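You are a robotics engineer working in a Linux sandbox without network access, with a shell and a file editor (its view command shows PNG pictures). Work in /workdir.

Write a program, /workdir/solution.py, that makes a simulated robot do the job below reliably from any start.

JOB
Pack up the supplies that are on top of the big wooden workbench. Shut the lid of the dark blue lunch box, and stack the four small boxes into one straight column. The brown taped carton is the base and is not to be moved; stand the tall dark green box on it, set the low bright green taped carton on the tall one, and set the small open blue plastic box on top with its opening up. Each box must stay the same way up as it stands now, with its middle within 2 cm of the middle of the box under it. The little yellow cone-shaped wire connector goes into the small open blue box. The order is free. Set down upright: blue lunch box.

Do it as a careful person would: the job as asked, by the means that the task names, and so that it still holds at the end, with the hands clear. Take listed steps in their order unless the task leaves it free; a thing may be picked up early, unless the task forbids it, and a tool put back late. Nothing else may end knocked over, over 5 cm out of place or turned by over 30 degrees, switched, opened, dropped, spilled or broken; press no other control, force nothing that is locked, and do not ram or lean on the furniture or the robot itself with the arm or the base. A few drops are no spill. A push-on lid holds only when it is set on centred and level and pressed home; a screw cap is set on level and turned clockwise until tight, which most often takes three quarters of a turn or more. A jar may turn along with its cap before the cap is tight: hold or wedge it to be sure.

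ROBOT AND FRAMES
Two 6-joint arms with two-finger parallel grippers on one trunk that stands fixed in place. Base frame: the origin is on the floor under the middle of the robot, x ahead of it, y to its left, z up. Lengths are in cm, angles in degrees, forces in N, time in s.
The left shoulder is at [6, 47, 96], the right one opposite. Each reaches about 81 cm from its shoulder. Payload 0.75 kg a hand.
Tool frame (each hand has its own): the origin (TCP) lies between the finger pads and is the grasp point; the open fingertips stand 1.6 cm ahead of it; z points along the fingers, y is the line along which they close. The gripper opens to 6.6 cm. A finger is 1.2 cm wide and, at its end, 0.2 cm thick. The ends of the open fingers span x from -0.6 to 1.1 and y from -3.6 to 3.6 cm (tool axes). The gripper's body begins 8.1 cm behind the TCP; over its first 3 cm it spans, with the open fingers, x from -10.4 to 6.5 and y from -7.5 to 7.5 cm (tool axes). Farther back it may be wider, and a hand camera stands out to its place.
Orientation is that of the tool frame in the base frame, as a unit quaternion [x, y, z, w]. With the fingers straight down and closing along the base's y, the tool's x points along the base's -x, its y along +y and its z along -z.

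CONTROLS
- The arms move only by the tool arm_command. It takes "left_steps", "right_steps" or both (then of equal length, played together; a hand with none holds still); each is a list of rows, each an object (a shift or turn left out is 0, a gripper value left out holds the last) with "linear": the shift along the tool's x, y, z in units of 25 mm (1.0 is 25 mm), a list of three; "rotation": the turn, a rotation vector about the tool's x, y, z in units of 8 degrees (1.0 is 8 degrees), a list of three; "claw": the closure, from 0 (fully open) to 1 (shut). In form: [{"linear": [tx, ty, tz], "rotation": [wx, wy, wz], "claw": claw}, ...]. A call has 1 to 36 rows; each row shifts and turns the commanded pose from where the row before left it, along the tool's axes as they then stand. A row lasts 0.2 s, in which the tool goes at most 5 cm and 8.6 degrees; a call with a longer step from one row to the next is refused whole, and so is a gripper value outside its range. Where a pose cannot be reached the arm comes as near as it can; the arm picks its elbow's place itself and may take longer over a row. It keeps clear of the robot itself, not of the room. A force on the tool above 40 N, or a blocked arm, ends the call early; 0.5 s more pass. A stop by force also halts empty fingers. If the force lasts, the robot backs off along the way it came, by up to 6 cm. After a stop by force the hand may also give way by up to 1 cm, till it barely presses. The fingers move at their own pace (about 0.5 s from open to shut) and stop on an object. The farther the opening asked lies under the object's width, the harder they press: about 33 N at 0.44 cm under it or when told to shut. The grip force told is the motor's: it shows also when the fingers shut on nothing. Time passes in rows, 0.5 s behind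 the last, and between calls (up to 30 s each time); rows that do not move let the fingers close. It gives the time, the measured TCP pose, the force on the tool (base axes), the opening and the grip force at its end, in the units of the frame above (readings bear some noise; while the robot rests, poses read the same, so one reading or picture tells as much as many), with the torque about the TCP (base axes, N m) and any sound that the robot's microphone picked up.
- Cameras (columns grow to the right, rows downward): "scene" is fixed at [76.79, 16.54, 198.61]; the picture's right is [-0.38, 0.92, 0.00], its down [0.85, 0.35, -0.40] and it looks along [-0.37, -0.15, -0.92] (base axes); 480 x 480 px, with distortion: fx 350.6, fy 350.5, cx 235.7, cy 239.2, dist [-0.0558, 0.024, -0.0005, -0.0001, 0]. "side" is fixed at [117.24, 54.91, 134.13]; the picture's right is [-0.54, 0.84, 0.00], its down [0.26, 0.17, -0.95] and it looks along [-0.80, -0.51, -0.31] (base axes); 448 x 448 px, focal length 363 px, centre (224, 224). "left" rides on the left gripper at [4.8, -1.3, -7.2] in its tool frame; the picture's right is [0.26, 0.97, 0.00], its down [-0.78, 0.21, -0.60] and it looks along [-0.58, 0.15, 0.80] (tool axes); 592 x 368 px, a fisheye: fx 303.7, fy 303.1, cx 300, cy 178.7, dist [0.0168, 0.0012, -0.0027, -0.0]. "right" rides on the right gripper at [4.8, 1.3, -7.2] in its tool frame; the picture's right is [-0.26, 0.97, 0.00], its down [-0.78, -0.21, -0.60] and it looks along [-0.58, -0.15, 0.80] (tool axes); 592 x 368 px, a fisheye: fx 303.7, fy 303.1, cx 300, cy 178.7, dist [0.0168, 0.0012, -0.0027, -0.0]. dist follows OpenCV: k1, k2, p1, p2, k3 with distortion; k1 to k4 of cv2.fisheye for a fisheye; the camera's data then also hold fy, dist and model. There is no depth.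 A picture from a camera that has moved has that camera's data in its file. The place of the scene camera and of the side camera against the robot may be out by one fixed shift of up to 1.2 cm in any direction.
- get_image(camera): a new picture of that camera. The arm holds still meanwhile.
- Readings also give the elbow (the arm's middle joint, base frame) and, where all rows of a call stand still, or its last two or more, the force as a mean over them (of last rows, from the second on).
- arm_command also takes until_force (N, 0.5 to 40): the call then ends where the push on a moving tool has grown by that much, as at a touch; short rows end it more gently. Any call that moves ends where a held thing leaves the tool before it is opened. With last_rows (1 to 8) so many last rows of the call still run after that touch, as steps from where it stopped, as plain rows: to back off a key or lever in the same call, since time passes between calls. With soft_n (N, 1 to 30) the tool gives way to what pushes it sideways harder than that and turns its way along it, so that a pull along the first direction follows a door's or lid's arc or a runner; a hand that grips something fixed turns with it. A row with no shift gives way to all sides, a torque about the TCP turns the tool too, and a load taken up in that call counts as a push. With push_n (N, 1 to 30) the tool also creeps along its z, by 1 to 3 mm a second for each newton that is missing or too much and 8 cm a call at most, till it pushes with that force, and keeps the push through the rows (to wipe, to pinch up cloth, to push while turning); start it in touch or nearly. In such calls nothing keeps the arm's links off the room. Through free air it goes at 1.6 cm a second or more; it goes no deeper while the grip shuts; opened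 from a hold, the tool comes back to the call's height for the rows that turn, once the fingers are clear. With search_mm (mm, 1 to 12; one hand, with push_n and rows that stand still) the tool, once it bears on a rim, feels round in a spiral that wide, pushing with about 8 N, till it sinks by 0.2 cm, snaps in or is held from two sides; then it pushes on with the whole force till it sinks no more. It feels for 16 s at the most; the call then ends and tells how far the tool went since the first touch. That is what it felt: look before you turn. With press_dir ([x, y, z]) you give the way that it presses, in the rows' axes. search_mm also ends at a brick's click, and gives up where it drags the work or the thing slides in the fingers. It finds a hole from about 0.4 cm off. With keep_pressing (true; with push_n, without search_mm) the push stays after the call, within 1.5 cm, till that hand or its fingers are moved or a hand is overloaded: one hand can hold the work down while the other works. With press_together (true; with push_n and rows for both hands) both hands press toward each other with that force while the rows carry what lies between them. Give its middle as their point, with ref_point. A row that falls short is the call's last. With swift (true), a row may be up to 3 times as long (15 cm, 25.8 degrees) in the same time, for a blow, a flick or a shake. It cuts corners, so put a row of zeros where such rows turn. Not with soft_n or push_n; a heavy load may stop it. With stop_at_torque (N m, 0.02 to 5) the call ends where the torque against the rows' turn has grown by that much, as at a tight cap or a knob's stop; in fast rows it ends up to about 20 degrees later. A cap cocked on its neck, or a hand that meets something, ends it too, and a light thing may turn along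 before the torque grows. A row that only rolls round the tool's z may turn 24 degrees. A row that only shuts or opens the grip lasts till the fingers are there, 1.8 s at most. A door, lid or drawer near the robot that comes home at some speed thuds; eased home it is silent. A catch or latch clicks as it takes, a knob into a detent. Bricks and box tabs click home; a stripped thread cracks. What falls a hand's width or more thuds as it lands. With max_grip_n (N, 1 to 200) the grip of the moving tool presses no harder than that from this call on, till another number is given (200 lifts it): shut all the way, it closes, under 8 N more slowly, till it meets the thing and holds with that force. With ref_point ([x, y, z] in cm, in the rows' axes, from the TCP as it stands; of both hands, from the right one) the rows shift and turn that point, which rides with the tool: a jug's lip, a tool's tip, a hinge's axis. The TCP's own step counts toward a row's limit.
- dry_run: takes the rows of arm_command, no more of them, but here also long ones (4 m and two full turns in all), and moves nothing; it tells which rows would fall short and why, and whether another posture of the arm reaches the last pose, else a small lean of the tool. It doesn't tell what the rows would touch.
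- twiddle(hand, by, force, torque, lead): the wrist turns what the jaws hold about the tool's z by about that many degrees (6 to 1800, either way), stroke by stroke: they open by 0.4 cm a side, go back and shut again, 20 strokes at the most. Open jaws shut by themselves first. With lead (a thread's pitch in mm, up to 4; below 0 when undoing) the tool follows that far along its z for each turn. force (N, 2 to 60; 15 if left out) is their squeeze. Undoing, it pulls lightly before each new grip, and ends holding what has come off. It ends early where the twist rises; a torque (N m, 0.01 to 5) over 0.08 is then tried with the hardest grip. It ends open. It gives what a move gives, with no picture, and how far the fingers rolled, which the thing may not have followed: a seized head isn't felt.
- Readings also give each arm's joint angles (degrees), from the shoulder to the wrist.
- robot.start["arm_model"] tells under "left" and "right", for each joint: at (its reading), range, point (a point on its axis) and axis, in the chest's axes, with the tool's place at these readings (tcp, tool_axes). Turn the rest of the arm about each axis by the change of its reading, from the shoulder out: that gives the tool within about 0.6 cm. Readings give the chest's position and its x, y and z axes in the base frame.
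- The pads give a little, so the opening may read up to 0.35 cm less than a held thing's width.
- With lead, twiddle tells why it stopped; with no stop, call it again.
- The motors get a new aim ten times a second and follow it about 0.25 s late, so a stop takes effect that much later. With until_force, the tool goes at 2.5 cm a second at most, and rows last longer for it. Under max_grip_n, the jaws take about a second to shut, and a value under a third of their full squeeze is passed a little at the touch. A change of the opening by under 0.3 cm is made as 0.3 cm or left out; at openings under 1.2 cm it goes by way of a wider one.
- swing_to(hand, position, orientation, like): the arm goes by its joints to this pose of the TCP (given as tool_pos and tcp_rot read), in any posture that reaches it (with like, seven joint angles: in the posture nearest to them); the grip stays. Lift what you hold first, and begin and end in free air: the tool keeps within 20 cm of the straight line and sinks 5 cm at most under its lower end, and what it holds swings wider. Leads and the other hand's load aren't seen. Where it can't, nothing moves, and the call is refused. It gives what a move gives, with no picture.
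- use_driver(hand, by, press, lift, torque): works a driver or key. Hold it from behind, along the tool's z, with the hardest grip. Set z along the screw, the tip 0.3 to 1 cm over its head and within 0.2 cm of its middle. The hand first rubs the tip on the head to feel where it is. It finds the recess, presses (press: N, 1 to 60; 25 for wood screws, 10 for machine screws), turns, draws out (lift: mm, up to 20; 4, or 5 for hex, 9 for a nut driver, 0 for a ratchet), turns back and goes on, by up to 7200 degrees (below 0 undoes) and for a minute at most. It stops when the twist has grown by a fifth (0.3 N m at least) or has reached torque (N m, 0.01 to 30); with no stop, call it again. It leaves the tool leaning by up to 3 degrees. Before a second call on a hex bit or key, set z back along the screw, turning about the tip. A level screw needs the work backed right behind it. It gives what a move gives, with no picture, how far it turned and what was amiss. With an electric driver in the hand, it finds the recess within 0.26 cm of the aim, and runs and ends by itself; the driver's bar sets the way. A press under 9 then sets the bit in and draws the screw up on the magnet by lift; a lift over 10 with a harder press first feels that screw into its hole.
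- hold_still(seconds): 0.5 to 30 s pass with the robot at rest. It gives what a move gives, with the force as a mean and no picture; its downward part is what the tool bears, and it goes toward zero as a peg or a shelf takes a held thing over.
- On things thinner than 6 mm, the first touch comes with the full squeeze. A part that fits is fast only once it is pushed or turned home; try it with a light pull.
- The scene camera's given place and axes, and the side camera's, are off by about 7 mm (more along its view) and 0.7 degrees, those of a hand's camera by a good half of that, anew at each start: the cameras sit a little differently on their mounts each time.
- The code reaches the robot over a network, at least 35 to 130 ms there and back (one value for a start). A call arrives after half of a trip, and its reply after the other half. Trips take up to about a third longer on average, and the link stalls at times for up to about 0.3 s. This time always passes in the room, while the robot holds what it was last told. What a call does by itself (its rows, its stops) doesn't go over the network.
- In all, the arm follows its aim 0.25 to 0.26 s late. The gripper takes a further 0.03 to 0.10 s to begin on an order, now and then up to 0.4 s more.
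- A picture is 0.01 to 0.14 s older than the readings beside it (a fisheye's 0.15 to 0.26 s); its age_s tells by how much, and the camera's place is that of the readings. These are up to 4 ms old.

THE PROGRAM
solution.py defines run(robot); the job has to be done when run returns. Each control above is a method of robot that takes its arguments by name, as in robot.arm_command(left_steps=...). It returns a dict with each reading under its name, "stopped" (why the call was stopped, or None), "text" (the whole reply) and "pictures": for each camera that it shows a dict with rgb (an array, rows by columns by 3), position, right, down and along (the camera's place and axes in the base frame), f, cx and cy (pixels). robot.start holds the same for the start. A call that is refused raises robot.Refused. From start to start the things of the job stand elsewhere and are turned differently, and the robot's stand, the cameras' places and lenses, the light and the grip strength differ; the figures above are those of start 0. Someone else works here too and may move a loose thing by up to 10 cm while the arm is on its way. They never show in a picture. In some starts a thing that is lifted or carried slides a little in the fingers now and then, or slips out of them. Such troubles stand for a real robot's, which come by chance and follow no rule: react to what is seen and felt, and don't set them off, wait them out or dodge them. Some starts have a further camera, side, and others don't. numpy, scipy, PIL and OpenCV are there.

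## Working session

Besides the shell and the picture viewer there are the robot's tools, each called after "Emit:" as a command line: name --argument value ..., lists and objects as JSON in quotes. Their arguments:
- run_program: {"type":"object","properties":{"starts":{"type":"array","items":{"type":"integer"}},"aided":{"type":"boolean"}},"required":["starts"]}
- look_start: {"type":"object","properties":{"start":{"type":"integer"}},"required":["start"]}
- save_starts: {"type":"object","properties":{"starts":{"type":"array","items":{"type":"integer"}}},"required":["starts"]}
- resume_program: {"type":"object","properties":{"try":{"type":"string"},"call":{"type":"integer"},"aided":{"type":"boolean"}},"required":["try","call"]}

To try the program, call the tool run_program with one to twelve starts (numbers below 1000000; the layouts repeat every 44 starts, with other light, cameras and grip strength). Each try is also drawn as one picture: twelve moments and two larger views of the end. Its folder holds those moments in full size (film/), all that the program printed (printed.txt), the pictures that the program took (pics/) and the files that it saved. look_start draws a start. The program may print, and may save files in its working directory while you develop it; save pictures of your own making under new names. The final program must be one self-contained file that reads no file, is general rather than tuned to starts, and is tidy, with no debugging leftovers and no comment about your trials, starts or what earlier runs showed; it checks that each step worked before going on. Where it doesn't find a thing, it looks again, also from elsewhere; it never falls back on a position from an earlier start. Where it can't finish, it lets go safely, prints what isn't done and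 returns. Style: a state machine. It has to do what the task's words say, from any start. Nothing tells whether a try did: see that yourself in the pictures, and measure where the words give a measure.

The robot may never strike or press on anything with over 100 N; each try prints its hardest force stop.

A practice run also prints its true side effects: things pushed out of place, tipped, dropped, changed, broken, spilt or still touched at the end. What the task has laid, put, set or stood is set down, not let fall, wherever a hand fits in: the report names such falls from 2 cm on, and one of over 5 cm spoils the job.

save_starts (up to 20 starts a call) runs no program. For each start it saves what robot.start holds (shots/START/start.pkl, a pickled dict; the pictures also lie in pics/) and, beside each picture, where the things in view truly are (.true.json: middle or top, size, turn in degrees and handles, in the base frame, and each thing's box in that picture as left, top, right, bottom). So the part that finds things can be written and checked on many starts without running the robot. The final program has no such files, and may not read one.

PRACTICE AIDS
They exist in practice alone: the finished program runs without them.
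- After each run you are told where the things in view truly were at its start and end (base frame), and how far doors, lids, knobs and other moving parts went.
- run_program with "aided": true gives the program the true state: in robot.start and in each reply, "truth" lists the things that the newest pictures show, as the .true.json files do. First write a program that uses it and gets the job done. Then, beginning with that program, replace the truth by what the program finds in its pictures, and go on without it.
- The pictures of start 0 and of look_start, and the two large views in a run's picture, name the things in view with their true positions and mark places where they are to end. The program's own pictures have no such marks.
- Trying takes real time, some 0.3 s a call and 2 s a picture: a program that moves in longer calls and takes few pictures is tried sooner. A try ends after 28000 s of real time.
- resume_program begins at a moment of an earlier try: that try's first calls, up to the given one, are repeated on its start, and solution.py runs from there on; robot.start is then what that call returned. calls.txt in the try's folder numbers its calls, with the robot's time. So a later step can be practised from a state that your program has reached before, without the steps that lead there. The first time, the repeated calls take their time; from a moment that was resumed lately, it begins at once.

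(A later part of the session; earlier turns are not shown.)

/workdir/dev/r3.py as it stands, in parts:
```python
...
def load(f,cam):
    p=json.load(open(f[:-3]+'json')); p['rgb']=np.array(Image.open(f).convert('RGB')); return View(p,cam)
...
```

Emit:
run_program --starts '[280,281,282,283,284,285,286,287,289,290,291,293]'

```text
start 280: the program ran to its end; ended at 728 s after 406 calls; force stops 0; side effects: none; picture: runs/068_start280/film.png
truly, at the start (base frame, cm): lunch box lid middle [47.8, -44.0, 101.0], turned to 105.0 degrees (shut 0.0, open 105.0); screw box middle [55.4, -26.2, 97.5], turned 0.0 degrees; box of cabinet screws middle [65.9, -5.5, 93.0], turned -155.0 degrees; box of brads middle [60.7, 3.9, 92.0], turned 0.0 degrees; wall box middle [55.4, 36.5, 93.5], turned 0.0 degrees; wire connector middle [65.6, 21.2, 91.2], turned 52.0 degrees
truly, at the end (base frame, cm): lunch box lid middle [59.5, -44.0, 96.7], turned to -0.0 degrees (shut 0.0, open 105.0); screw box middle [65.7, -5.7, 103.5], turned 26.0 degrees; box of cabinet screws middle [65.9, -5.5, 93.0], turned -155.0 degrees; box of brads middle [66.1, -6.0, 113.0], turned 33.0 degrees; wall box middle [66.0, -6.2, 118.5], turned 33.0 degrees; wire connector middle [64.9, -5.5, 116.0], turned 41.0 degrees; lunch box middle [59.3, -44.0, 92.2], turned 90.0 degrees
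truly, parts that move: lunch box lid turns from 0 (shut) to 105 (open) degrees: 105 at the start, -0 to 105 on the way, -0 at the end; hanging cleat second screw slides from 0 (shut) to 18 (open) mm: 0 at the start, 0 to 0 on the way, 0 at the end
The job is done.

start 281: the program ran to its end; ended at 651 s after 326 calls; force stops 0; side effects: none; picture: runs/068_start281/film.png
truly, at the start (base frame, cm): lunch box lid middle [42.8, -44.0, 101.0], turned to 105.0 degrees (shut 0.0, open 105.0); screw box middle [50.9, -12.7, 97.5], turned 0.0 degrees; box of cabinet screws middle [64.5, -11.1, 93.0], turned -2.0 degrees; box of brads middle [57.2, 19.8, 92.0], turned 0.0 degrees; wall box middle [60.1, 35.9, 93.5], turned 0.0 degrees; wire connector middle [56.0, 14.7, 91.2], turned 19.0 degrees
truly, at the end (base frame, cm): lunch box lid middle [54.2, -44.0, 96.7], turned to -0.0 degrees (shut 0.0, open 105.0); screw box middle [64.4, -11.1, 103.5], turned 6.0 degrees; box of cabinet screws middle [64.5, -11.1, 93.0], turned -2.0 degrees; box of brads middle [64.0, -11.2, 113.0], turned -152.0 degrees; wall box middle [63.8, -11.0, 118.5], turned -151.0 degrees; wire connector middle [62.5, -12.7, 116.0], turned -136.0 degrees; lunch box middle [54.0, -44.0, 92.2], turned 90.0 degrees
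truly, parts that move: lunch box lid turns from 0 (shut) to 105 (open) degrees: 105 at the start, -0 to 105 on the way, -0 at the end; hanging cleat first screw slides from 0 (shut) to 18 (open) mm: 0 at the start, 0 to 0 on the way, 0 at the end; hanging cleat second screw slides from 0 (shut) to 18 (open) mm: 0 at the start, 0 to 0 on the way, 0 at the end; heat gun switch turns from 0 (shut) to 50 (open) degrees: -0 at the start, -0 to -0 on the way, -0 at the end
The job is done.

start 282: the program ran to its end; ended at 535 s after 285 calls; force stops 0; side effects: none; picture: runs/068_start282/film.png
truly, at the start (base frame, cm): lunch box lid middle [42.8, -34.0, 101.0], turned to 105.0 degrees (shut 0.0, open 105.0); screw box middle [49.2, 1.9, 97.5], turned 0.0 degrees; box of cabinet screws middle [58.5, 6.9, 93.0], turned 90.0 degrees; box of brads middle [61.2, 24.7, 92.0], turned 0.0 degrees; wall box middle [48.4, 25.8, 93.5], turned 0.0 degrees; wire connector middle [48.0, 31.9, 91.2], turned 37.0 degrees; lunch box middle [54.0, -34.0, 92.1], turned 90.0 degrees
truly, at the end (base frame, cm): lunch box lid middle [54.1, -34.0, 96.7], turned to -0.0 degrees (shut 0.0, open 105.0); screw box middle [58.6, 7.2, 103.5], turned -74.0 degrees; box of cabinet screws middle [58.5, 6.9, 93.0], turned 91.0 degrees; box of brads middle [58.6, 7.2, 112.9], turned -44.0 degrees; wall box middle [58.7, 7.2, 118.4], turned -45.0 degrees; wire connector middle [58.1, 6.8, 115.9], turned -84.0 degrees; lunch box middle [53.9, -34.0, 92.2], turned 90.0 degrees
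truly, parts that move: lunch box lid turns from 0 (shut) to 105 (open) degrees: 105 at the start, -0 to 105 on the way, -0 at the end; hanging cleat first screw slides from 0 (shut) to 18 (open) mm: 0 at the start, 0 to 0 on the way, 0 at the end
The job is done.

start 283: the program ran to its end; ended at 723 s after 364 calls; force stops 0; side effects: none; picture: runs/068_start283/film.png
truly, at the start (base frame, cm): lunch box lid middle [42.8, -49.0, 101.0], turned to 105.0 degrees (shut 0.0, open 105.0); screw box middle [59.0, -31.5, 97.5], turned 0.0 degrees; box of cabinet screws middle [65.2, -8.4, 93.0], turned 60.0 degrees; box of brads middle [49.9, 6.8, 92.0], turned 0.0 degrees; wall box middle [63.8, 24.3, 93.5], turned 0.0 degrees; wire connector middle [60.5, 14.9, 91.2], turned -14.0 degrees
truly, at the end (base frame, cm): lunch box lid middle [54.4, -49.0, 96.7], turned to -0.0 degrees (shut 0.0, open 105.0); screw box middle [65.2, -8.6, 103.5], turned 44.0 degrees; box of cabinet screws middle [65.2, -8.4, 93.0], turned 60.0 degrees; box of brads middle [65.4, -8.5, 113.0], turned -143.0 degrees; wall box middle [65.4, -8.7, 118.5], turned -143.0 degrees; wire connector middle [66.5, -8.7, 116.0], turned 145.0 degrees; lunch box middle [54.1, -49.0, 92.2], turned 90.0 degrees
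truly, parts that move: lunch box lid turns from 0 (shut) to 105 (open) degrees: 105 at the start, -0 to 105 on the way, -0 at the end; hanging cleat first screw slides from 0 (shut) to 18 (open) mm: 0 at the start, 0 to 0 on the way, 0 at the end; hanging cleat second screw slides from 0 (shut) to 18 (open) mm: 0 at the start, 0 to 0 on the way, 0 at the end; heat gun switch turns from 0 (shut) to 50 (open) degrees: -0 at the start, -0 to -0 on the way, -0 at the end
The job is done.

start 284: the program ran to its end; ended at 636 s after 331 calls; force stops 0; side effects: none; picture: runs/068_start284/film.png
truly, at the start (base frame, cm): lunch box lid middle [42.8, -39.0, 101.0], turned to 105.0 degrees (shut 0.0, open 105.0); screw box middle [61.1, -8.6, 97.5], turned 0.0 degrees; box of cabinet screws middle [53.8, 2.9, 93.0], turned -112.0 degrees; box of brads middle [62.3, 14.1, 92.0], turned 0.0 degrees; wall box middle [60.1, 38.3, 93.5], turned 0.0 degrees; wire connector middle [63.6, 28.9, 91.2], turned -85.0 degrees; lunch box middle [54.0, -39.0, 92.1], turned 90.0 degrees
truly, at the end (base frame, cm): lunch box lid middle [54.3, -39.0, 96.7], turned to -0.0 degrees (shut 0.0, open 105.0); screw box middle [53.5, 2.9, 103.5], turned 67.0 degrees; box of cabinet screws middle [53.8, 2.9, 93.0], turned -112.0 degrees; box of brads middle [53.3, 3.0, 112.9], turned -53.0 degrees; wall box middle [53.2, 3.5, 118.4], turned -51.0 degrees; wire connector middle [53.2, 3.5, 115.9], turned 86.0 degrees; lunch box middle [54.0, -39.0, 92.2], turned 90.0 degrees
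truly, parts that move: lunch box lid turns from 0 (shut) to 105 (open) degrees: 105 at the start, -0 to 105 on the way, -0 at the end; hanging cleat first screw slides from 0 (shut) to 18 (open) mm: 0 at the start, 0 to 0 on the way, 0 at the end; hanging cleat second screw slides from 0 (shut) to 18 (open) mm: 0 at the start, 0 to 0 on the way, 0 at the end; heat gun switch turns from 0 (shut) to 50 (open) degrees: -0 at the start, -0 to -0 on the way, -0 at the end
The job is done.

start 285: the program ran to its end; ended at 874 s after 458 calls; force stops 4, the hardest at 40 N; side effects: none; picture: runs/068_start285/film.png
truly, at the start (base frame, cm): lunch box lid middle [42.8, -49.0, 101.0], turned to 105.0 degrees (shut 0.0, open 105.0); screw box middle [65.7, -22.5, 97.5], turned 0.0 degrees; box of cabinet screws middle [61.7, -10.3, 93.0], turned -156.0 degrees; box of brads middle [53.7, 0.4, 92.0], turned 0.0 degrees; wall box middle [52.4, 21.7, 93.5], turned 0.0 degrees; wire connector middle [63.9, 14.3, 91.2], turned -72.0 degrees
truly, at the end (base frame, cm): lunch box lid middle [54.3, -49.0, 96.7], turned to -0.0 degrees (shut 0.0, open 105.0); screw box middle [61.5, -10.4, 103.5], turned 23.0 degrees; box of cabinet screws middle [61.7, -10.3, 93.0], turned -156.0 degrees; box of brads middle [61.3, -10.5, 113.0], turned 23.0 degrees; wall box middle [61.1, -10.5, 118.5], turned -148.0 degrees; wire connector middle [60.6, -11.2, 116.6], turned -65.0 degrees; lunch box middle [54.1, -49.0, 92.2], turned 90.0 degrees
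truly, parts that move: lunch box lid turns from 0 (shut) to 105 (open) degrees: 105 at the start, -0 to 105 on the way, -0 at the end; hanging cleat first screw slides from 0 (shut) to 18 (open) mm: 0 at the start, 0 to 0 on the way, 0 at the end; hanging cleat second screw slides from 0 (shut) to 18 (open) mm: 0 at the start, 0 to 0 on the way, 0 at the end; heat gun switch turns from 0 (shut) to 50 (open) degrees: -0 at the start, -0 to -0 on the way, -0 at the end; voltage pen power button slides from 0 (shut) to 3 (open) mm: -0 at the start, -0 to -0 on the way, -0 at the end
PICK: the bright green carton does not show in front of the fingers
The job is done.

start 286: the program ran to its end; ended at 884 s after 439 calls; force stops 0; side effects: none; picture: runs/068_start286/film.png
truly, at the start (base frame, cm): lunch box lid middle [47.8, -44.0, 101.0], turned to 105.0 degrees (shut 0.0, open 105.0); screw box middle [69.8, -15.7, 97.5], turned 0.0 degrees; box of cabinet screws middle [63.8, -4.0, 93.0], turned -48.0 degrees; box of brads middle [53.9, 12.5, 92.0], turned 0.0 degrees; wall box middle [63.4, 40.7, 93.5], turned 0.0 degrees; wire connector middle [64.9, 25.4, 91.2], turned 14.0 degrees
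truly, at the end (base frame, cm): lunch box lid middle [59.2, -44.0, 96.7], turned to -0.0 degrees (shut 0.0, open 105.0); screw box middle [63.8, -4.0, 103.5], turned 50.0 degrees; box of cabinet screws middle [63.8, -4.0, 93.0], turned -48.0 degrees; box of brads middle [63.7, -4.0, 113.0], turned 35.0 degrees; wall box middle [63.8, -4.4, 118.5], turned 35.0 degrees; wire connector middle [63.5, -5.4, 116.0], turned -25.0 degrees; lunch box middle [58.9, -44.0, 92.2], turned 90.0 degrees
truly, parts that move: lunch box lid turns from 0 (shut) to 105 (open) degrees: 105 at the start, -0 to 105 on the way, -0 at the end; hanging cleat first screw slides from 0 (shut) to 18 (open) mm: 0 at the start, 0 to 0 on the way, 0 at the end; hanging cleat second screw slides from 0 (shut) to 18 (open) mm: 0 at the start, 0 to 0 on the way, 0 at the end; heat gun switch turns from 0 (shut) to 50 (open) degrees: -0 at the start, -0 to -0 on the way, -0 at the end
PICK: the bright green carton slipped out of the fingers
The job is done.

start 287: the program ran to its end; ended at 403 s after 156 calls; force stops 0; side effects: wall box was dropped, not set down; picture: runs/068_start287/film.png
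truly, at the start (base frame, cm): lunch box lid middle [42.8, -49.0, 101.0], turned to 105.0 degrees (shut 0.0, open 105.0); screw box middle [56.7, -25.3, 97.5], turned 0.0 degrees; box of cabinet screws middle [66.2, -7.7, 93.0], turned 27.0 degrees; box of brads middle [53.2, 5.9, 92.0], turned 0.0 degrees; wall box middle [62.2, 13.5, 93.5], turned 0.0 degrees; wire connector middle [47.1, 25.9, 91.2], turned -93.0 degrees
truly, at the end (base frame, cm): lunch box lid middle [54.3, -49.0, 96.7], turned to -0.0 degrees (shut 0.0, open 105.0); screw box middle [56.7, -25.3, 97.5], turned 0.0 degrees; box of cabinet screws middle [66.2, -7.7, 93.0], turned 27.0 degrees; box of brads middle [53.2, 5.9, 92.0], turned 0.0 degrees; wire connector middle [47.1, 25.9, 91.2], turned -93.0 degrees; lunch box middle [54.0, -49.0, 92.2], turned 90.0 degrees
truly, parts that move: lunch box lid turns from 0 (shut) to 105 (open) degrees: 105 at the start, -0 to 105 on the way, -0 at the end
SET_ASIDE: the open blue box slipped out of the fingers
SEARCH: the open blue box is not to be found
SEARCH: the open blue box is not to be found
SEARCH: the open blue box is not to be found
Not done: the open blue box was not found; the tall dark green box is not on the column; the bright green carton is not on the column; the open blue box is not on the column; the wire connector is not in the open box

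start 289: the program ran to its end; ended at 552 s after 267 calls; force stops 0; side effects: none; picture: runs/068_start289/film.png
truly, at the start (base frame, cm): lunch box lid middle [42.8, -29.0, 101.0], turned to 105.0 degrees (shut 0.0, open 105.0); screw box middle [62.7, -7.3, 97.5], turned 0.0 degrees; box of cabinet screws middle [53.5, 6.6, 93.0], turned -120.0 degrees; box of brads middle [53.0, 21.3, 92.0], turned 0.0 degrees; wall box middle [49.0, 54.0, 93.5], turned 0.0 degrees; wire connector middle [61.9, 23.8, 91.2], turned 158.0 degrees; lunch box middle [54.0, -29.0, 92.1], turned 90.0 degrees
truly, at the end (base frame, cm): lunch box lid middle [54.2, -29.0, 96.7], turned to -0.0 degrees (shut 0.0, open 105.0); screw box middle [53.7, 6.1, 103.5], turned 58.0 degrees; box of cabinet screws middle [53.5, 6.6, 93.0], turned -120.0 degrees; box of brads middle [53.8, 7.2, 113.0], turned -59.0 degrees; wall box middle [53.8, 7.1, 118.5], turned -46.0 degrees; wire connector middle [52.3, 9.7, 116.0], turned 124.0 degrees; lunch box middle [53.9, -29.0, 92.2], turned 90.0 degrees
truly, parts that move: lunch box lid turns from 0 (shut) to 105 (open) degrees: 105 at the start, -0 to 105 on the way, -0 at the end; hanging cleat first screw slides from 0 (shut) to 18 (open) mm: 0 at the start, 0 to 0 on the way, 0 at the end; hanging cleat second screw slides from 0 (shut) to 18 (open) mm: 0 at the start, 0 to 0 on the way, 0 at the end
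The job is done.

start 290: the program ran to its end; ended at 729 s after 426 calls; force stops 11, the hardest at 40 N; side effects: none; picture: runs/068_start290/film.png
truly, at the start (base frame, cm): lunch box lid middle [42.8, -39.0, 101.0], turned to 105.0 degrees (shut 0.0, open 105.0); screw box middle [64.8, -12.8, 97.5], turned 0.0 degrees; box of cabinet screws middle [61.8, -0.6, 93.0], turned 125.0 degrees; box of brads middle [59.8, 11.7, 92.0], turned 0.0 degrees; wall box middle [57.1, 28.0, 93.5], turned 0.0 degrees; wire connector middle [54.0, 18.5, 91.2], turned -13.0 degrees
truly, at the end (base frame, cm): lunch box lid middle [54.4, -39.0, 96.7], turned to -0.0 degrees (shut 0.0, open 105.0); screw box middle [61.9, -0.8, 103.5], turned 49.0 degrees; box of cabinet screws middle [61.8, -0.6, 93.0], turned 125.0 degrees; box of brads middle [61.9, -1.0, 113.0], turned 43.0 degrees; wall box middle [62.1, -0.8, 118.5], turned -40.0 degrees; wire connector middle [64.0, -3.2, 116.0], turned -84.0 degrees; lunch box middle [54.1, -39.0, 92.2], turned 90.0 degrees
truly, parts that move: lunch box lid turns from 0 (shut) to 105 (open) degrees: 105 at the start, -0 to 105 on the way, -0 at the end; hanging cleat first screw slides from 0 (shut) to 18 (open) mm: 0 at the start, 0 to 0 on the way, 0 at the end; hanging cleat second screw slides from 0 (shut) to 18 (open) mm: 0 at the start, 0 to 0 on the way, 0 at the end
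PICK: the wire connector does not show in front of the fingers
The job is done.

start 291: the program ran to its end; ended at 563 s after 288 calls; force stops 0; side effects: none; picture: runs/068_start291/film.png
truly, at the start (base frame, cm): lunch box lid middle [42.8, -39.0, 101.0], turned to 105.0 degrees (shut 0.0, open 105.0); screw box middle [49.4, -12.7, 97.5], turned 0.0 degrees; box of cabinet screws middle [50.0, -2.0, 93.0], turned -110.0 degrees; box of brads middle [55.1, 16.6, 92.0], turned 0.0 degrees; wall box middle [53.0, 41.3, 93.5], turned 0.0 degrees; wire connector middle [56.5, 9.7, 91.2], turned 82.0 degrees; lunch box middle [54.0, -39.0, 92.1], turned 90.0 degrees
truly, at the end (base frame, cm): lunch box lid middle [54.2, -39.0, 96.7], turned to -0.0 degrees (shut 0.0, open 105.0); screw box middle [50.1, -2.0, 103.5], turned 68.0 degrees; box of cabinet screws middle [50.0, -2.0, 93.0], turned -110.0 degrees; box of brads middle [49.9, -1.8, 113.0], turned -45.0 degrees; wall box middle [50.0, -1.6, 118.5], turned -47.0 degrees; wire connector middle [50.5, -1.4, 116.6], turned -156.0 degrees; lunch box middle [53.9, -39.0, 92.2], turned 90.0 degrees
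truly, parts that move: lunch box lid turns from 0 (shut) to 105 (open) degrees: 105 at the start, -0 to 105 on the way, -0 at the end; hanging cleat first screw slides from 0 (shut) to 18 (open) mm: 0 at the start, 0 to 0 on the way, 0 at the end; hanging cleat second screw slides from 0 (shut) to 18 (open) mm: 0 at the start, 0 to 0 on the way, 0 at the end
The job is done.

start 293: the program ran to its end; ended at 914 s after 497 calls; force stops 0; side effects: none; picture: runs/068_start293/film.png
truly, at the start (base frame, cm): lunch box lid middle [42.8, -29.0, 101.0], turned to 105.0 degrees (shut 0.0, open 105.0); screw box middle [60.0, -2.6, 97.5], turned 0.0 degrees; box of cabinet screws middle [54.3, 13.7, 93.0], turned -90.0 degrees; box of brads middle [58.7, 24.3, 92.0], turned 0.0 degrees; wall box middle [50.6, 44.2, 93.5], turned 0.0 degrees; wire connector middle [61.6, 37.5, 91.2], turned 65.0 degrees; lunch box middle [54.0, -29.0, 92.1], turned 90.0 degrees
truly, at the end (base frame, cm): lunch box lid middle [54.1, -29.1, 96.7], turned to -0.0 degrees (shut 0.0, open 105.0); screw box middle [54.3, 13.4, 103.5], turned -83.0 degrees; box of cabinet screws middle [54.3, 13.7, 93.0], turned -90.0 degrees; box of brads middle [54.2, 13.8, 113.0], turned -75.0 degrees; wall box middle [54.1, 13.9, 118.5], turned -45.0 degrees; wire connector middle [54.6, 14.4, 116.6], turned 168.0 degrees; lunch box middle [53.9, -29.1, 92.2], turned 90.0 degrees
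truly, parts that move: lunch box lid turns from 0 (shut) to 105 (open) degrees: 105 at the start, -0 to 105 on the way, -0 at the end; voltage pen power button slides from 0 (shut) to 3 (open) mm: -0 at the start, -0 to -0 on the way, -0 at the end; hanging cleat first screw slides from 0 (shut) to 18 (open) mm: 0 at the start, 0 to 0 on the way, 0 at the end
STACK: the left arm cannot reach that far
The job is done.
```

```bash
cd /workdir; sed -n 1850,2269p solution.py
```

```text
    def go(self, arm, poses, room=3.5):
        joints = arm.joints_at(np.reshape(poses, (-1, 4, 4)))
        self.travel(arm, [*nearest_wrist(joints, arm.joints), *joints[:1]], room)

    def park(self, arm):
        if np.abs(arm.joints - arm.home).max() > 3:
            self.travel(arm, [arm.home])
        arm.extra_lag[:] = 0

    def withdraw(self, arm):
        """Take an empty hand out from between the things, back along its fingers, and park it."""
        if gaps(arm.balls_at(arm.joints), self.world.blocks()) < 2.5:
            with contextlib.suppress(Trouble):
                arm.slide(shifted(backed(arm.pose, 6), Z), within=3)
        self.park(arm)

    def other_views(self):
        """Pictures of the bench by every camera, from one place after another."""
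        for camera in ("scene", "side"):
            if camera in self.eyes.robot.start["pictures"]:
                yield self.eyes.picture(camera)
        for inward, arm in itertools.product((40, 0, 70), self.world.arms):
            way = turn(2, -inward * arm.outward) @ X
            with contextlib.suppress(Trouble):
                arm.set_opening(WIDE_OPEN)
                self.go(arm, pose_of(arm.shoulder + 36 * way + 26 * Z, pitched(heading(way), 75)), 7)
                view = self.eyes.hand_view(arm)
                self.park(arm)
                yield view

    def look_at(self, arm, thing, poses, room):
        """Sight a thing from the best of these viewpoints, and from elsewhere if that fails."""
        for _ in range(2 if arm in self.eyes.calibrated else 4):
            self.go(arm, poses[:4], room + 0.5)
            if self.eyes.sight(arm, thing):
                return
            poses = poses[norm(poses[:, :3, 3] - arm.pose[:3, 3]) > 6]
        raise Trouble(f"the {arm.side} hand's camera does not find the {thing.name}")

    def inspect(self, arm, thing, distance=24, elevation=35, room=3.0, facing=None):
        self.look_at(arm, thing, viewpoints(self.world, arm, [(thing, thing.pose)], distance, elevation, room,
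                                            facing), room)

    def shut_lid(self):
        """Push the lid over, then press on it harder and harder until its catch clicks."""
        world, box = self.world, self.world.lunch_box
        arm = min(world.arms, key=lambda arm: lid_arc(world, arm)[1])
        poses, cost = lid_arc(world, arm)
        if np.isinf(cost):
            raise Trouble("no arm can reach the lid")
        before, clicks = box.middle, arm.clicks
        arm.set_opening(0, max_grip_n=10)
        self.go(arm, poses[0])
        if self.eyes.survey(self.eyes.picture("scene"), [box]) or norm(box.middle - before) > 1.5:
            raise Trouble("the lunch box is not where it was")
        arm.follow(arm.line(poses[1:-1]), 1.2, touching=True)
        world.set_lid(0)
        arm.touch_down(poses[-1], above=1, below=2.5)
        with contextlib.suppress(Stopped):
            for force in range(4, 50, 3 + 6 * world.setbacks):
                if arm.clicks == clicks:
                    arm.press(force)
        arm.slide(poses[-2], within=1.5)
        world.latched = arm.clicks > clicks
        if not world.latched:
            raise Trouble("the lid's catch did not click")

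    def enter(self, arm, thing, grasp, tolerance, within=0.3):
        """Line the fingers up with a thing by the hand's camera, then go in along them."""
        self.go(arm, backed(thing.pose @ grasp.poses, grasp.gates + 1.2))
        for attempt in range(7):
            if not self.eyes.sight(arm, thing):
                raise Trouble(f"the {thing.name} does not show in front of the fingers")
            gate = backed(thing.pose @ grasp.poses, grasp.gates)
            off = np.abs(inverse(gate) @ arm.pose)[:2, 3]
            if attempt and (off < np.array(tolerance) + 0.02 * attempt).all():
                return arm.slide(thing.pose @ grasp.poses, within=within)
            arm.slide(gate, within=min(tolerance))
        raise Trouble(f"the fingers do not line up with the {thing.name}")

    def reach(self, transfer):
        """Bring the open fingers to where a transfer begins."""
        arm, thing, grasp = transfer.arm, transfer.thing, transfer.grasp
        thing.pose = transfer.start
        arm.set_opening(WIDE_OPEN)
        self.inspect(arm, thing, facing=heading((thing.pose @ grasp.poses)[:3, 2]))
        arm.set_opening(grasp.opening)
        self.enter(arm, thing, grasp, (0.35, 0.2 if thing is self.world.connector else 0.1))

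    def pull(self, transfer):
        """Draw a box along the bench with one finger."""
        arm, box = transfer.arm, transfer.thing
        self.reach(transfer)
        before, tool = box.middle, shifted(arm.pose, -transfer.press * Z)
        goal = shifted(tool, (transfer.place - transfer.start)[:3, 3])
        with contextlib.suppress(Stopped):
            arm.follow(arm.line([tool, goal]), 0.6, touching=True)
        arm.slide(shifted(backed(arm.pose, transfer.grasp.gates), Z), within=1.5)
        self.park(arm)
        if self.eyes.survey(self.eyes.picture("scene"), [box]) or norm(box.middle - before) < 1:
            raise Trouble(f"the {box.name} did not follow the finger")

    def pick(self, transfer):
        """Grip a thing and lift it, after drawing it nearer if it is too heavy that far out."""
        arm, thing, grasp = transfer.arm, transfer.thing, transfer.grasp
        self.reach(transfer)
        with contextlib.suppress(Stopped):
            arm.set_opening(0, max_grip_n=thing.squeeze)
        if not thing.fills(arm.opening):
            self.let_go(arm, grasp)
            raise Trouble(f"the fingers missed the {thing.name}")
        place = (inverse(thing.pose) @ arm.pose)[:3, 3]
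        if thing is not self.world.connector:
            place[1] = 0
        arm.grip = inverse(pose_of(place, grasp.poses[:3, :3]))
        if burden(arm.joints, thing.weight) > STRENGTH - 0.02:
            with contextlib.suppress(Trouble):
                arm.slide(shifted(arm.pose, easing_shift(self.world, arm, thing) - 0.2 * Z), within=1)
            transfer.start = thing.stood_under(arm.pose @ arm.grip)
        arm.load, transfer.joints_at_grip = thing, arm.joints
        arm.slide(arm.raised(arm.pose, 2.5), pace=0.8, within=1)

    def set_down(self, transfer, tool):
        """Lower the load by feel to where it stands when the tool has about this pose."""
        arm = transfer.arm
        self.go(arm, arm.raised(tool, 4.5))
        arm.touch_down(tool, above=3.5, below=3.5, step=0.7)
        self.let_go(arm, transfer.grasp)

    def put_back(self, transfer):
        """Set the load down again where it was taken up."""
        arm = transfer.arm
        with contextlib.suppress(Trouble):
            arm.slide(arm.raised(arm.pose, 2.5), within=2)
        if arm.load:
            self.set_down(transfer, arm.pose_at(transfer.joints_at_grip))
            transfer.thing.pose = transfer.start

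    def let_go(self, arm, grasp):
        """Open the fingers, centre them again if they spring aside, and back out along them."""
        held = arm.pose
        if arm.load:
            thing, arm.load = arm.load, None
            thing.pose = held @ arm.grip
            self.world.settle(thing)
        arm.set_opening(max(grasp.opening, arm.opening + 0.6))
        aside = (inverse(held) @ arm.pose)[1, 3]
        centred = arm.pose @ pose_of(-aside * Y)
        if abs(aside) > 0.1:
            arm.slide(backed(centred, 0.7), pace=0.6, within=1.5)
        arm.slide(backed(centred, grasp.gates + 1), within=1.5)

    def stow(self, arm):
        """Take the connector in the hand down into the open box."""
        box, planner = self.world.open_box, Planner(self.world)
        drop, cost = planner.drop(arm, planner.layout)
        if np.isinf(cost):
            raise Trouble("the open box is out of reach")
        self.go(arm, backed(box.pose @ drop.poses, drop.gates + 3))
        if not self.eyes.sight(arm, box):
            self.inspect(arm, box, elevation=50)
        self.enter(arm, box, drop, (0.2, 0.3), within=0.6)
        self.let_go(arm, drop)
        if not self.peek(arm):
            raise Trouble("the wire connector does not show in the open box")

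    def peek(self, arm):
        """Whether the connector is in the open box, by the hand's camera or by the scene camera."""
        world, box = self.world, self.world.open_box
        world.connector.pose = None
        arm.set_opening(WIDE_OPEN)
        self.inspect(arm, box, distance=22, elevation=75)
        world.stowed = self.eyes.holds_connector(self.eyes.hand_view(arm))
        self.park(arm)
        world.stowed = world.stowed or self.eyes.holds_connector(self.eyes.picture("scene"))
        return world.stowed

    def watch(self, watcher, arm, goal):
        """Correct by the other hand's camera how the load sits in the hand; its miss of a goal."""
        load = self.eyes.gauge(watcher, arm.load, arm.pose @ arm.grip)
        grip = inverse(arm.pose) @ load
        if abs(grip[1, 3]) > 2.2 or abs(grip[1, 1]) < np.cos(np.radians(12)):
            raise Trouble(f"the {arm.load.name} does not show square between the fingers")
        arm.grip = grip
        return between(load, goal)

    def hover(self, watcher, arm, goal):
        """Bring the load level to a pose in the air."""
        for attempt in range(5):
            arm.slide(goal @ inverse(arm.grip), pace=0.8, within=0.25)
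            miss = self.watch(watcher, arm, goal)
            if norm(miss[:2]) < 0.4 + 0.1 * attempt and norm(miss[3:5]) < 2.5 + 0.5 * attempt:
                return
        raise Trouble(f"the {arm.load.name} does not come over its place")

    def stack(self, transfer):
        """Set a box on the column while the other hand's camera watches it."""
        world, arm, box, support = self.world, transfer.arm, transfer.thing, transfer.support
        watcher, place = world.other(arm), transfer.place.copy()
        inward = (arm.shoulder - place[:3, 3]) * [1, 1, 0]
        self.go(arm, shifted(arm.raised(place @ inverse(arm.grip), 4.5), 4 * inward / norm(inward)))
        watcher.set_opening(WIDE_OPEN)
        sights = [(box, place), (support, support.pose), (box, arm.pose @ arm.grip)]
        self.look_at(watcher, support, viewpoints(world, watcher, sights, 28, 35, 4), 3)
        if norm(self.watch(watcher, arm, arm.pose @ arm.grip)[:3]) > 1.5:
            arm.slide(sights[-1][1] @ inverse(arm.grip), pace=0.8, within=1)
            self.eyes.sight(watcher, support)
        place[:2, 3] = support.middle[:2]
        for tolerance in (0.7, 0.9, 1.2):
            self.hover(watcher, arm, arm.raised(place @ inverse(arm.grip), 1.6) @ arm.grip)
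            arm.touch_down(place @ inverse(arm.grip))
            miss = self.watch(watcher, arm, place)
            if max(norm(miss[:2]), abs(miss[2])) < tolerance:
                break
            arm.slide(arm.raised(arm.pose, 1.5), pace=0.8, within=1)
        else:
            raise Trouble(f"the {box.name} does not settle on its place")
        self.let_go(arm, transfer.grasp)
        box.pose = self.eyes.gauge(watcher, box, box.pose)
        world.settle(box)

    def measure_pile(self):
        """Measure from both sides how each box of the pile stands on the one under it."""
        world, pile = self.world, self.world.pile
        weights, sums = np.zeros((len(pile) - 1, 3, 3)), np.zeros((len(pile) - 1, 3))
        for arm in world.arms:
            with contextlib.suppress(Trouble):
                arm.set_opening(WIDE_OPEN)
                sights = [(box, box.pose) for box in pile]
                self.look_at(arm, pile[-1], viewpoints(world, arm, sights, 34, 25, 5), 4)
                view = self.eyes.hand_view(arm)
                seen = [self.eyes.measure(view, box, box.pose) for box in pile]
                ray = (pile[-1].middle - view.pose[:3, 3]) * [1, 1, 0]
                weight = np.eye(3) - 0.85 * np.outer(ray, ray) / (ray @ ray)
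                for index, (lower, upper) in enumerate(zip(seen, seen[1:])):
                    if lower is not None and upper is not None:
                        weights[index] += weight
                        sums[index] += weight @ (upper - lower)[:3, 3]
            self.park(arm)
        for index in reversed(range(len(pile) - 1)):
            if not weights[index].any():
                raise Trouble(f"the {pile[index + 1].name} does not show on the {pile[index].name}")
            middle = pile[index + 1].middle - np.linalg.solve(weights[index], sums[index])
            pile[index].pose = shifted(pile[index].pose, (middle - pile[index].middle) * [1, 1, 0])


# --------------------------------------------------------------------------------------- job

class State(Enum):
    SURVEY = auto()
    SEARCH = auto()
    ALIGN = auto()
    PLAN = auto()
    LID = auto()
    PULL = auto()
    PICK = auto()
    STOW = auto()
    SET_ASIDE = auto()
    STACK = auto()
    CHECK = auto()
    RECOVER = auto()
    FINISH = auto()
    DONE = auto()


class Job:
    """The state machine: each state has a method of its name that returns the next state."""

    MOST_TROUBLES, MOST_IN_A_ROW, MOST_TRANSFERS = 16, 7, 30
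    TRIES_AT_LID = TRIES_AT_SEARCH = 3

    def __init__(self, robot):
        self.world = World(robot)
        self.eyes = Eyes(robot, self.world)
        self.skills = Skills(self.world, self.eyes)
        self.failures = (Trouble, robot.Refused, ValueError)  # the last where a search has no solution
        self.troubles = Counter()
        self.transfer, self.transfers = None, 0
        self.missing, self.given_up = [], []
        self.aligned = self.checked = False

    def run(self):
        state = State.SURVEY
        while state is not State.DONE:
            try:
                state = getattr(self, state.name.lower())()
            except self.failures as trouble:
                print(f"{state.name}: {trouble}")
                self.troubles[state] += 1
                self.world.setbacks += 1
                hopeless = (sum(self.troubles.values()) >= self.MOST_TROUBLES
                            or self.world.setbacks >= self.MOST_IN_A_ROW
                            or self.troubles[State.SEARCH] >= self.TRIES_AT_SEARCH)
                state = State.FINISH if hopeless else State.RECOVER

    @property
    def handled(self):
        return self.transfer and self.transfer.thing

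    def survey(self):
        for arm in sorted(self.world.arms, key=lambda arm: -arm.pose[0, 3]):
            self.skills.park(arm)
        self.missing = self.eyes.survey(self.eyes.picture("scene"), self.world.standing(), [self.handled])
        return State.SEARCH if set(self.missing) - set(self.given_up) else State.PLAN

    def search(self):
        """Look for what is missing from elsewhere. The boxes are stacked even without the connector."""
        connector = self.world.connector
        if self.missing == [self.handled] == [connector] and self.skills.peek(self.transfer.arm):
            return State.SURVEY
        for view in self.skills.other_views():
            self.missing = self.eyes.survey(view, self.missing, insist_on=self.missing)
            if not self.missing:
                return State.PLAN
        if self.missing != [connector]:
            raise Trouble(f"the {self.missing[0].name} is not to be found")
        connector.pose, self.given_up = None, [connector]
        return State.PLAN

    def align(self):
        """A first look by each hand from well away ties its camera to the scene camera."""
        for arm in self.world.arms:
            box = min(self.world.boxes[1:], key=lambda box: norm(box.middle - arm.shoulder))
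            arm.set_opening(WIDE_OPEN)
            self.skills.inspect(arm, box, distance=36, elevation=45, room=7)
            self.skills.park(arm)
        self.aligned = True
        return State.PLAN

    def plan(self):
        world = self.world
        stacked = world.column == world.boxes
        if not self.aligned:
            return State.ALIGN
        if not world.latched and self.troubles[State.LID] < self.TRIES_AT_LID:
            return State.LID
        if not self.checked and (stacked or world.pile != world.column):
            return State.CHECK
        if stacked or self.transfers >= self.MOST_TRANSFERS:
            return State.FINISH
        self.transfers += 1
        self.transfer = Planner(world).next_transfer()
        return State.PICK if self.transfer.press is None else State.PULL

    def lid(self):
        self.skills.shut_lid()
        self.world.setbacks = 0
        return State.SURVEY

    def pull(self):
        self.skills.pull(self.transfer)
        return State.SURVEY

    def pick(self):
        self.checked = False
        self.skills.pick(self.transfer)
        if self.transfer.thing is self.world.connector:
            return State.STOW
        return State.STACK if self.transfer.support else State.SET_ASIDE

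    def stow(self):
        self.skills.stow(self.transfer.arm)
        self.world.setbacks = 0
        return State.SURVEY

    def set_aside(self):
        self.skills.set_down(self.transfer, self.transfer.place @ inverse(self.transfer.arm.grip))
        return State.SURVEY

    def stack(self):
        self.skills.stack(self.transfer)
        self.world.setbacks = 0
        return State.SURVEY

    def check(self):
        self.skills.measure_pile()
        self.checked = True
        return State.PLAN

    def recover(self):
        """Empty the hands, park them, and start afresh from what the cameras show."""
        if self.handled in self.world.placed():
            self.world.settle(self.handled)
        for arm in sorted(self.world.arms, key=lambda arm: arm.load is not None):
            if arm.load:
                self.skills.put_back(self.transfer)
            self.skills.withdraw(arm)
        for arm in self.world.arms:
            arm.forget_error()
        self.eyes.calibrated.clear()
        self.aligned = self.checked = False
        return State.SURVEY

    def finish(self):
        """Leave the hands empty and clear, and tell how the job stands."""
        world = self.world
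        for arm in sorted(world.arms, key=lambda arm: arm.load is not None):
            with contextlib.suppress(*self.failures):
                if arm.load:
                    self.skills.put_back(self.transfer)
            with contextlib.suppress(*self.failures):
                if arm.load:
                    arm.touch_down(arm.pose, below=arm.pose[2, 3] - BENCH)
                    self.skills.let_go(arm, self.transfer.grasp)
                self.skills.withdraw(arm)
        undone = [f"the {thing.name} was not found" for thing in self.missing]
        undone += [f"the {box.name} is not on the column" for box in world.boxes[len(world.column):]]
        if not undone and not self.checked:
            undone.append("the column could not be measured")
        if not world.stowed:
            undone.append("the wire connector is not in the open box")
        if not world.latched:
            undone.append("the lunch box's lid is not latched")
        print("Not done: " + "; ".join(undone) if undone else "The job is done.")
        return State.DONE


def run(robot):
    Job(robot).run()
```

View /workdir/runs/068_start287/film.png

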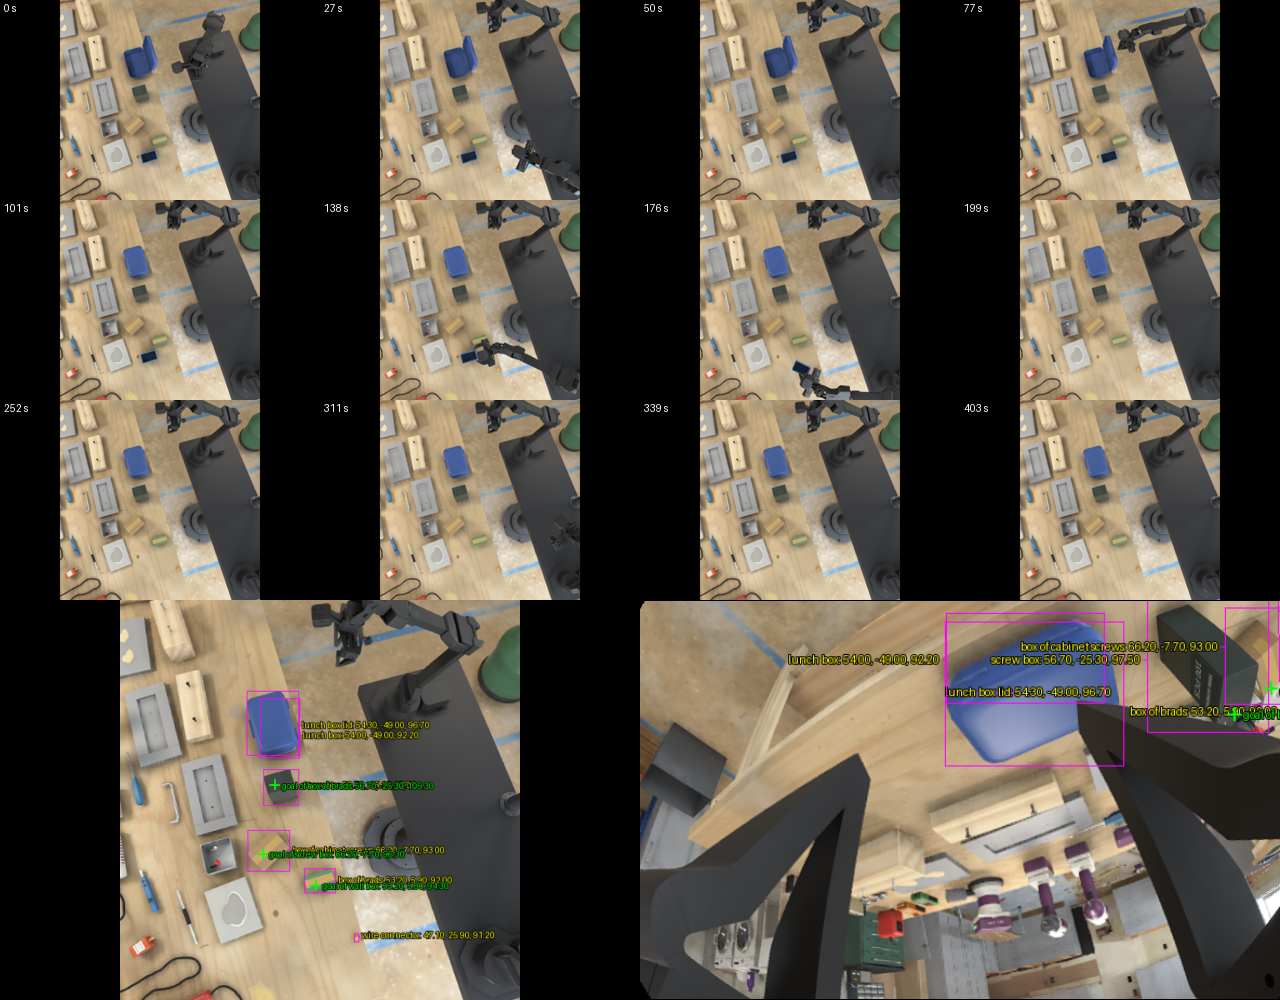

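```bash
cd /workdir; cmp solution.py dev/final_v6.py && echo same; cat runs/068_start287/calls.txt | sed -n 50,125p | tr '\n' ';'; echo; ls runs/068_start287/pics | grep png | tr '\n' ' '; ls runs/068_start287/film
```

```text
same
50 145.4 s arm_command;51 145.5 s get_image;52 148.9 s arm_command;53 149.8 s swing_to;54 150.9 s arm_command;55 152.6 s arm_command;56 155.6 s arm_command;57 158.8 s arm_command;58 159.7 s swing_to;59 160.5 s swing_to;60 161.4 s swing_to;61 162.3 s swing_to;62 163.2 s swing_to;63 164.1 s swing_to;64 171.7 s arm_command;65 172.6 s swing_to;66 175.7 s arm_command;67 180.7 s arm_command;68 180.8 s get_image;69 185.7 s get_image;70 187.9 s get_image;71 191.0 s arm_command;72 194.9 s arm_command;73 195.0 s get_image;74 199.0 s arm_command;75 200.9 s arm_command;76 204.8 s arm_command;77 204.9 s get_image;78 208.9 s arm_command;79 210.7 s arm_command;80 213.5 s arm_command;81 213.7 s get_image;82 216.7 s arm_command;83 220.6 s arm_command;84 223.5 s arm_command;85 223.6 s get_image;86 226.6 s arm_command;87 228.2 s arm_command;88 233.0 s arm_command;89 233.2 s get_image;90 234.2 s swing_to;91 235.1 s swing_to;92 239.8 s arm_command;93 241.3 s arm_command;94 246.2 s arm_command;95 246.4 s get_image;96 251.4 s arm_command;97 252.0 s get_image;98 264.2 s get_image;99 266.2 s get_image;100 268.1 s arm_command;101 272.0 s arm_command;102 272.1 s get_image;103 273.1 s swing_to;104 274.0 s swing_to;105 277.6 s arm_command;106 279.3 s arm_command;107 283.2 s arm_command;108 283.3 s get_image;109 287.3 s arm_command;110 288.9 s arm_command;111 291.7 s arm_command;112 291.9 s get_image;113 294.8 s arm_command;114 298.3 s arm_command;115 301.2 s arm_command;116 301.4 s get_image;117 304.3 s arm_command;118 305.9 s arm_command;119 310.7 s arm_command;120 310.8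 s get_image;121 311.8 s swing_to;122 312.7 s swing_to;123 317.4 s arm_command;124 319.0 s arm_command;125 323.9 s arm_command;
000_left.png 000_right.png 000_scene.png 000_side.png 006_scene.png 012_left.png 014_left.png 018_left.png 021_left.png 022_left.png 029_right.png 031_right.png 032_right.png 038_scene.png 049_scene.png 053_left.png 057_left.png 062_left.png 067_left.png 087_scene.png 088_scene.png 089_side.png 092_left.png 097_right.png 102_left.png 107_right.png 111_left.png 118_right.png 120_scene.png 121_scene.png 122_side.png 125_left.png 132_right.png 136_left.png 141_right.png 146_left.png 152_right.png 155_scene.png 156_scene.png 157_side.png 160_left.png 164_right.png 171_left.png 175_right.png 180_left.png 185_right.png 00_0s.png
01_27s.png
02_50s.png
03_77s.png
04_101s.png
05_138s.png
06_176s.png
07_199s.png
08_252s.png
09_311s.png
10_339s.png
11_403s.png
```

```bash
cd /workdir/dev; R=../runs/068_start287; cat pm.py | head -20; python3 pm.py /workdir/dev/m1.png 3 $R/film/05_138s.png $R/film/06_176s.png $R/pics/087_scene.png $R/pics/089_side.png $R/pics/067_left.png $R/pics/092_left.png; python3 -c "
import json
print(json.load(open('$R/pics/067_left.json')));print(json.load(open('$R/pics/092_left.json')))"; sed -n 40,68p $R/calls.txt | tr '\n' ';'
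```

```text
import sys,glob,cv2,numpy as np,os
out=sys.argv[1]; n=int(sys.argv[2]); fs=sys.argv[3:]
ims=[]
for f in fs:
    im=cv2.imread(f); cv2.putText(im,os.path.basename(f)[:-4],(5,18),0,0.55,(0,0,255),2); ims.append(im)
H=max(i.shape[0] for i in ims);W=max(i.shape[1] for i in ims)
ims=[cv2.copyMakeBorder(i,0,H-i.shape[0],0,W-i.shape[1],0) for i in ims]
while len(ims)%n: ims.append(ims[0]*0)
cv2.imwrite(out,np.vstack([np.hstack(ims[i:i+n]) for i in range(0,len(ims),n)]))
{'position': [49.2, 13.15, 100.5], 'right': [-0.1959, 0.9656, -0.1712], 'down': [0.0733, 0.1885, 0.9793], 'along': [0.9779, 0.1793, -0.1077], 'f': 303.7, 'cx': 300.0, 'cy': 178.7, 'fy': 303.1, 'dist': [0.0168, 0.0012, -0.0027, -0.0], 'model': 'fisheye', 'age_s': 0.215}
{'position': [27.5, 27.05, 127.93], 'right': [0.4308, 0.9001, -0.0659], 'down': [0.5895, -0.2253, 0.7756], 'along': [0.6832, -0.373, -0.6277], 'f': 303.7, 'cx': 300.0, 'cy': 178.7, 'fy': 303.1, 'dist': [0.0168, 0.0012, -0.0027, -0.0], 'model': 'fisheye', 'age_s': 0.225}
40 128.6 s get_image;41 130.3 s arm_command;42 133.1 s arm_command;43 133.3 s get_image;44 135.9 s arm_command;45 137.5 s arm_command;46 139.6 s arm_command;47 139.7 s get_image;48 141.9 s arm_command;49 143.7 s arm_command;50 145.4 s arm_command;51 145.5 s get_image;52 148.9 s arm_command;53 149.8 s swing_to;54 150.9 s arm_command;55 152.6 s arm_command;56 155.6 s arm_command;57 158.8 s arm_command;58 159.7 s swing_to;59 160.5 s swing_to;60 161.4 s swing_to;61 162.3 s swing_to;62 163.2 s swing_to;63 164.1 s swing_to;64 171.7 s arm_command;65 172.6 s swing_to;66 175.7 s arm_command;67 180.7 s arm_command;68 180.8 s get_image;
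```

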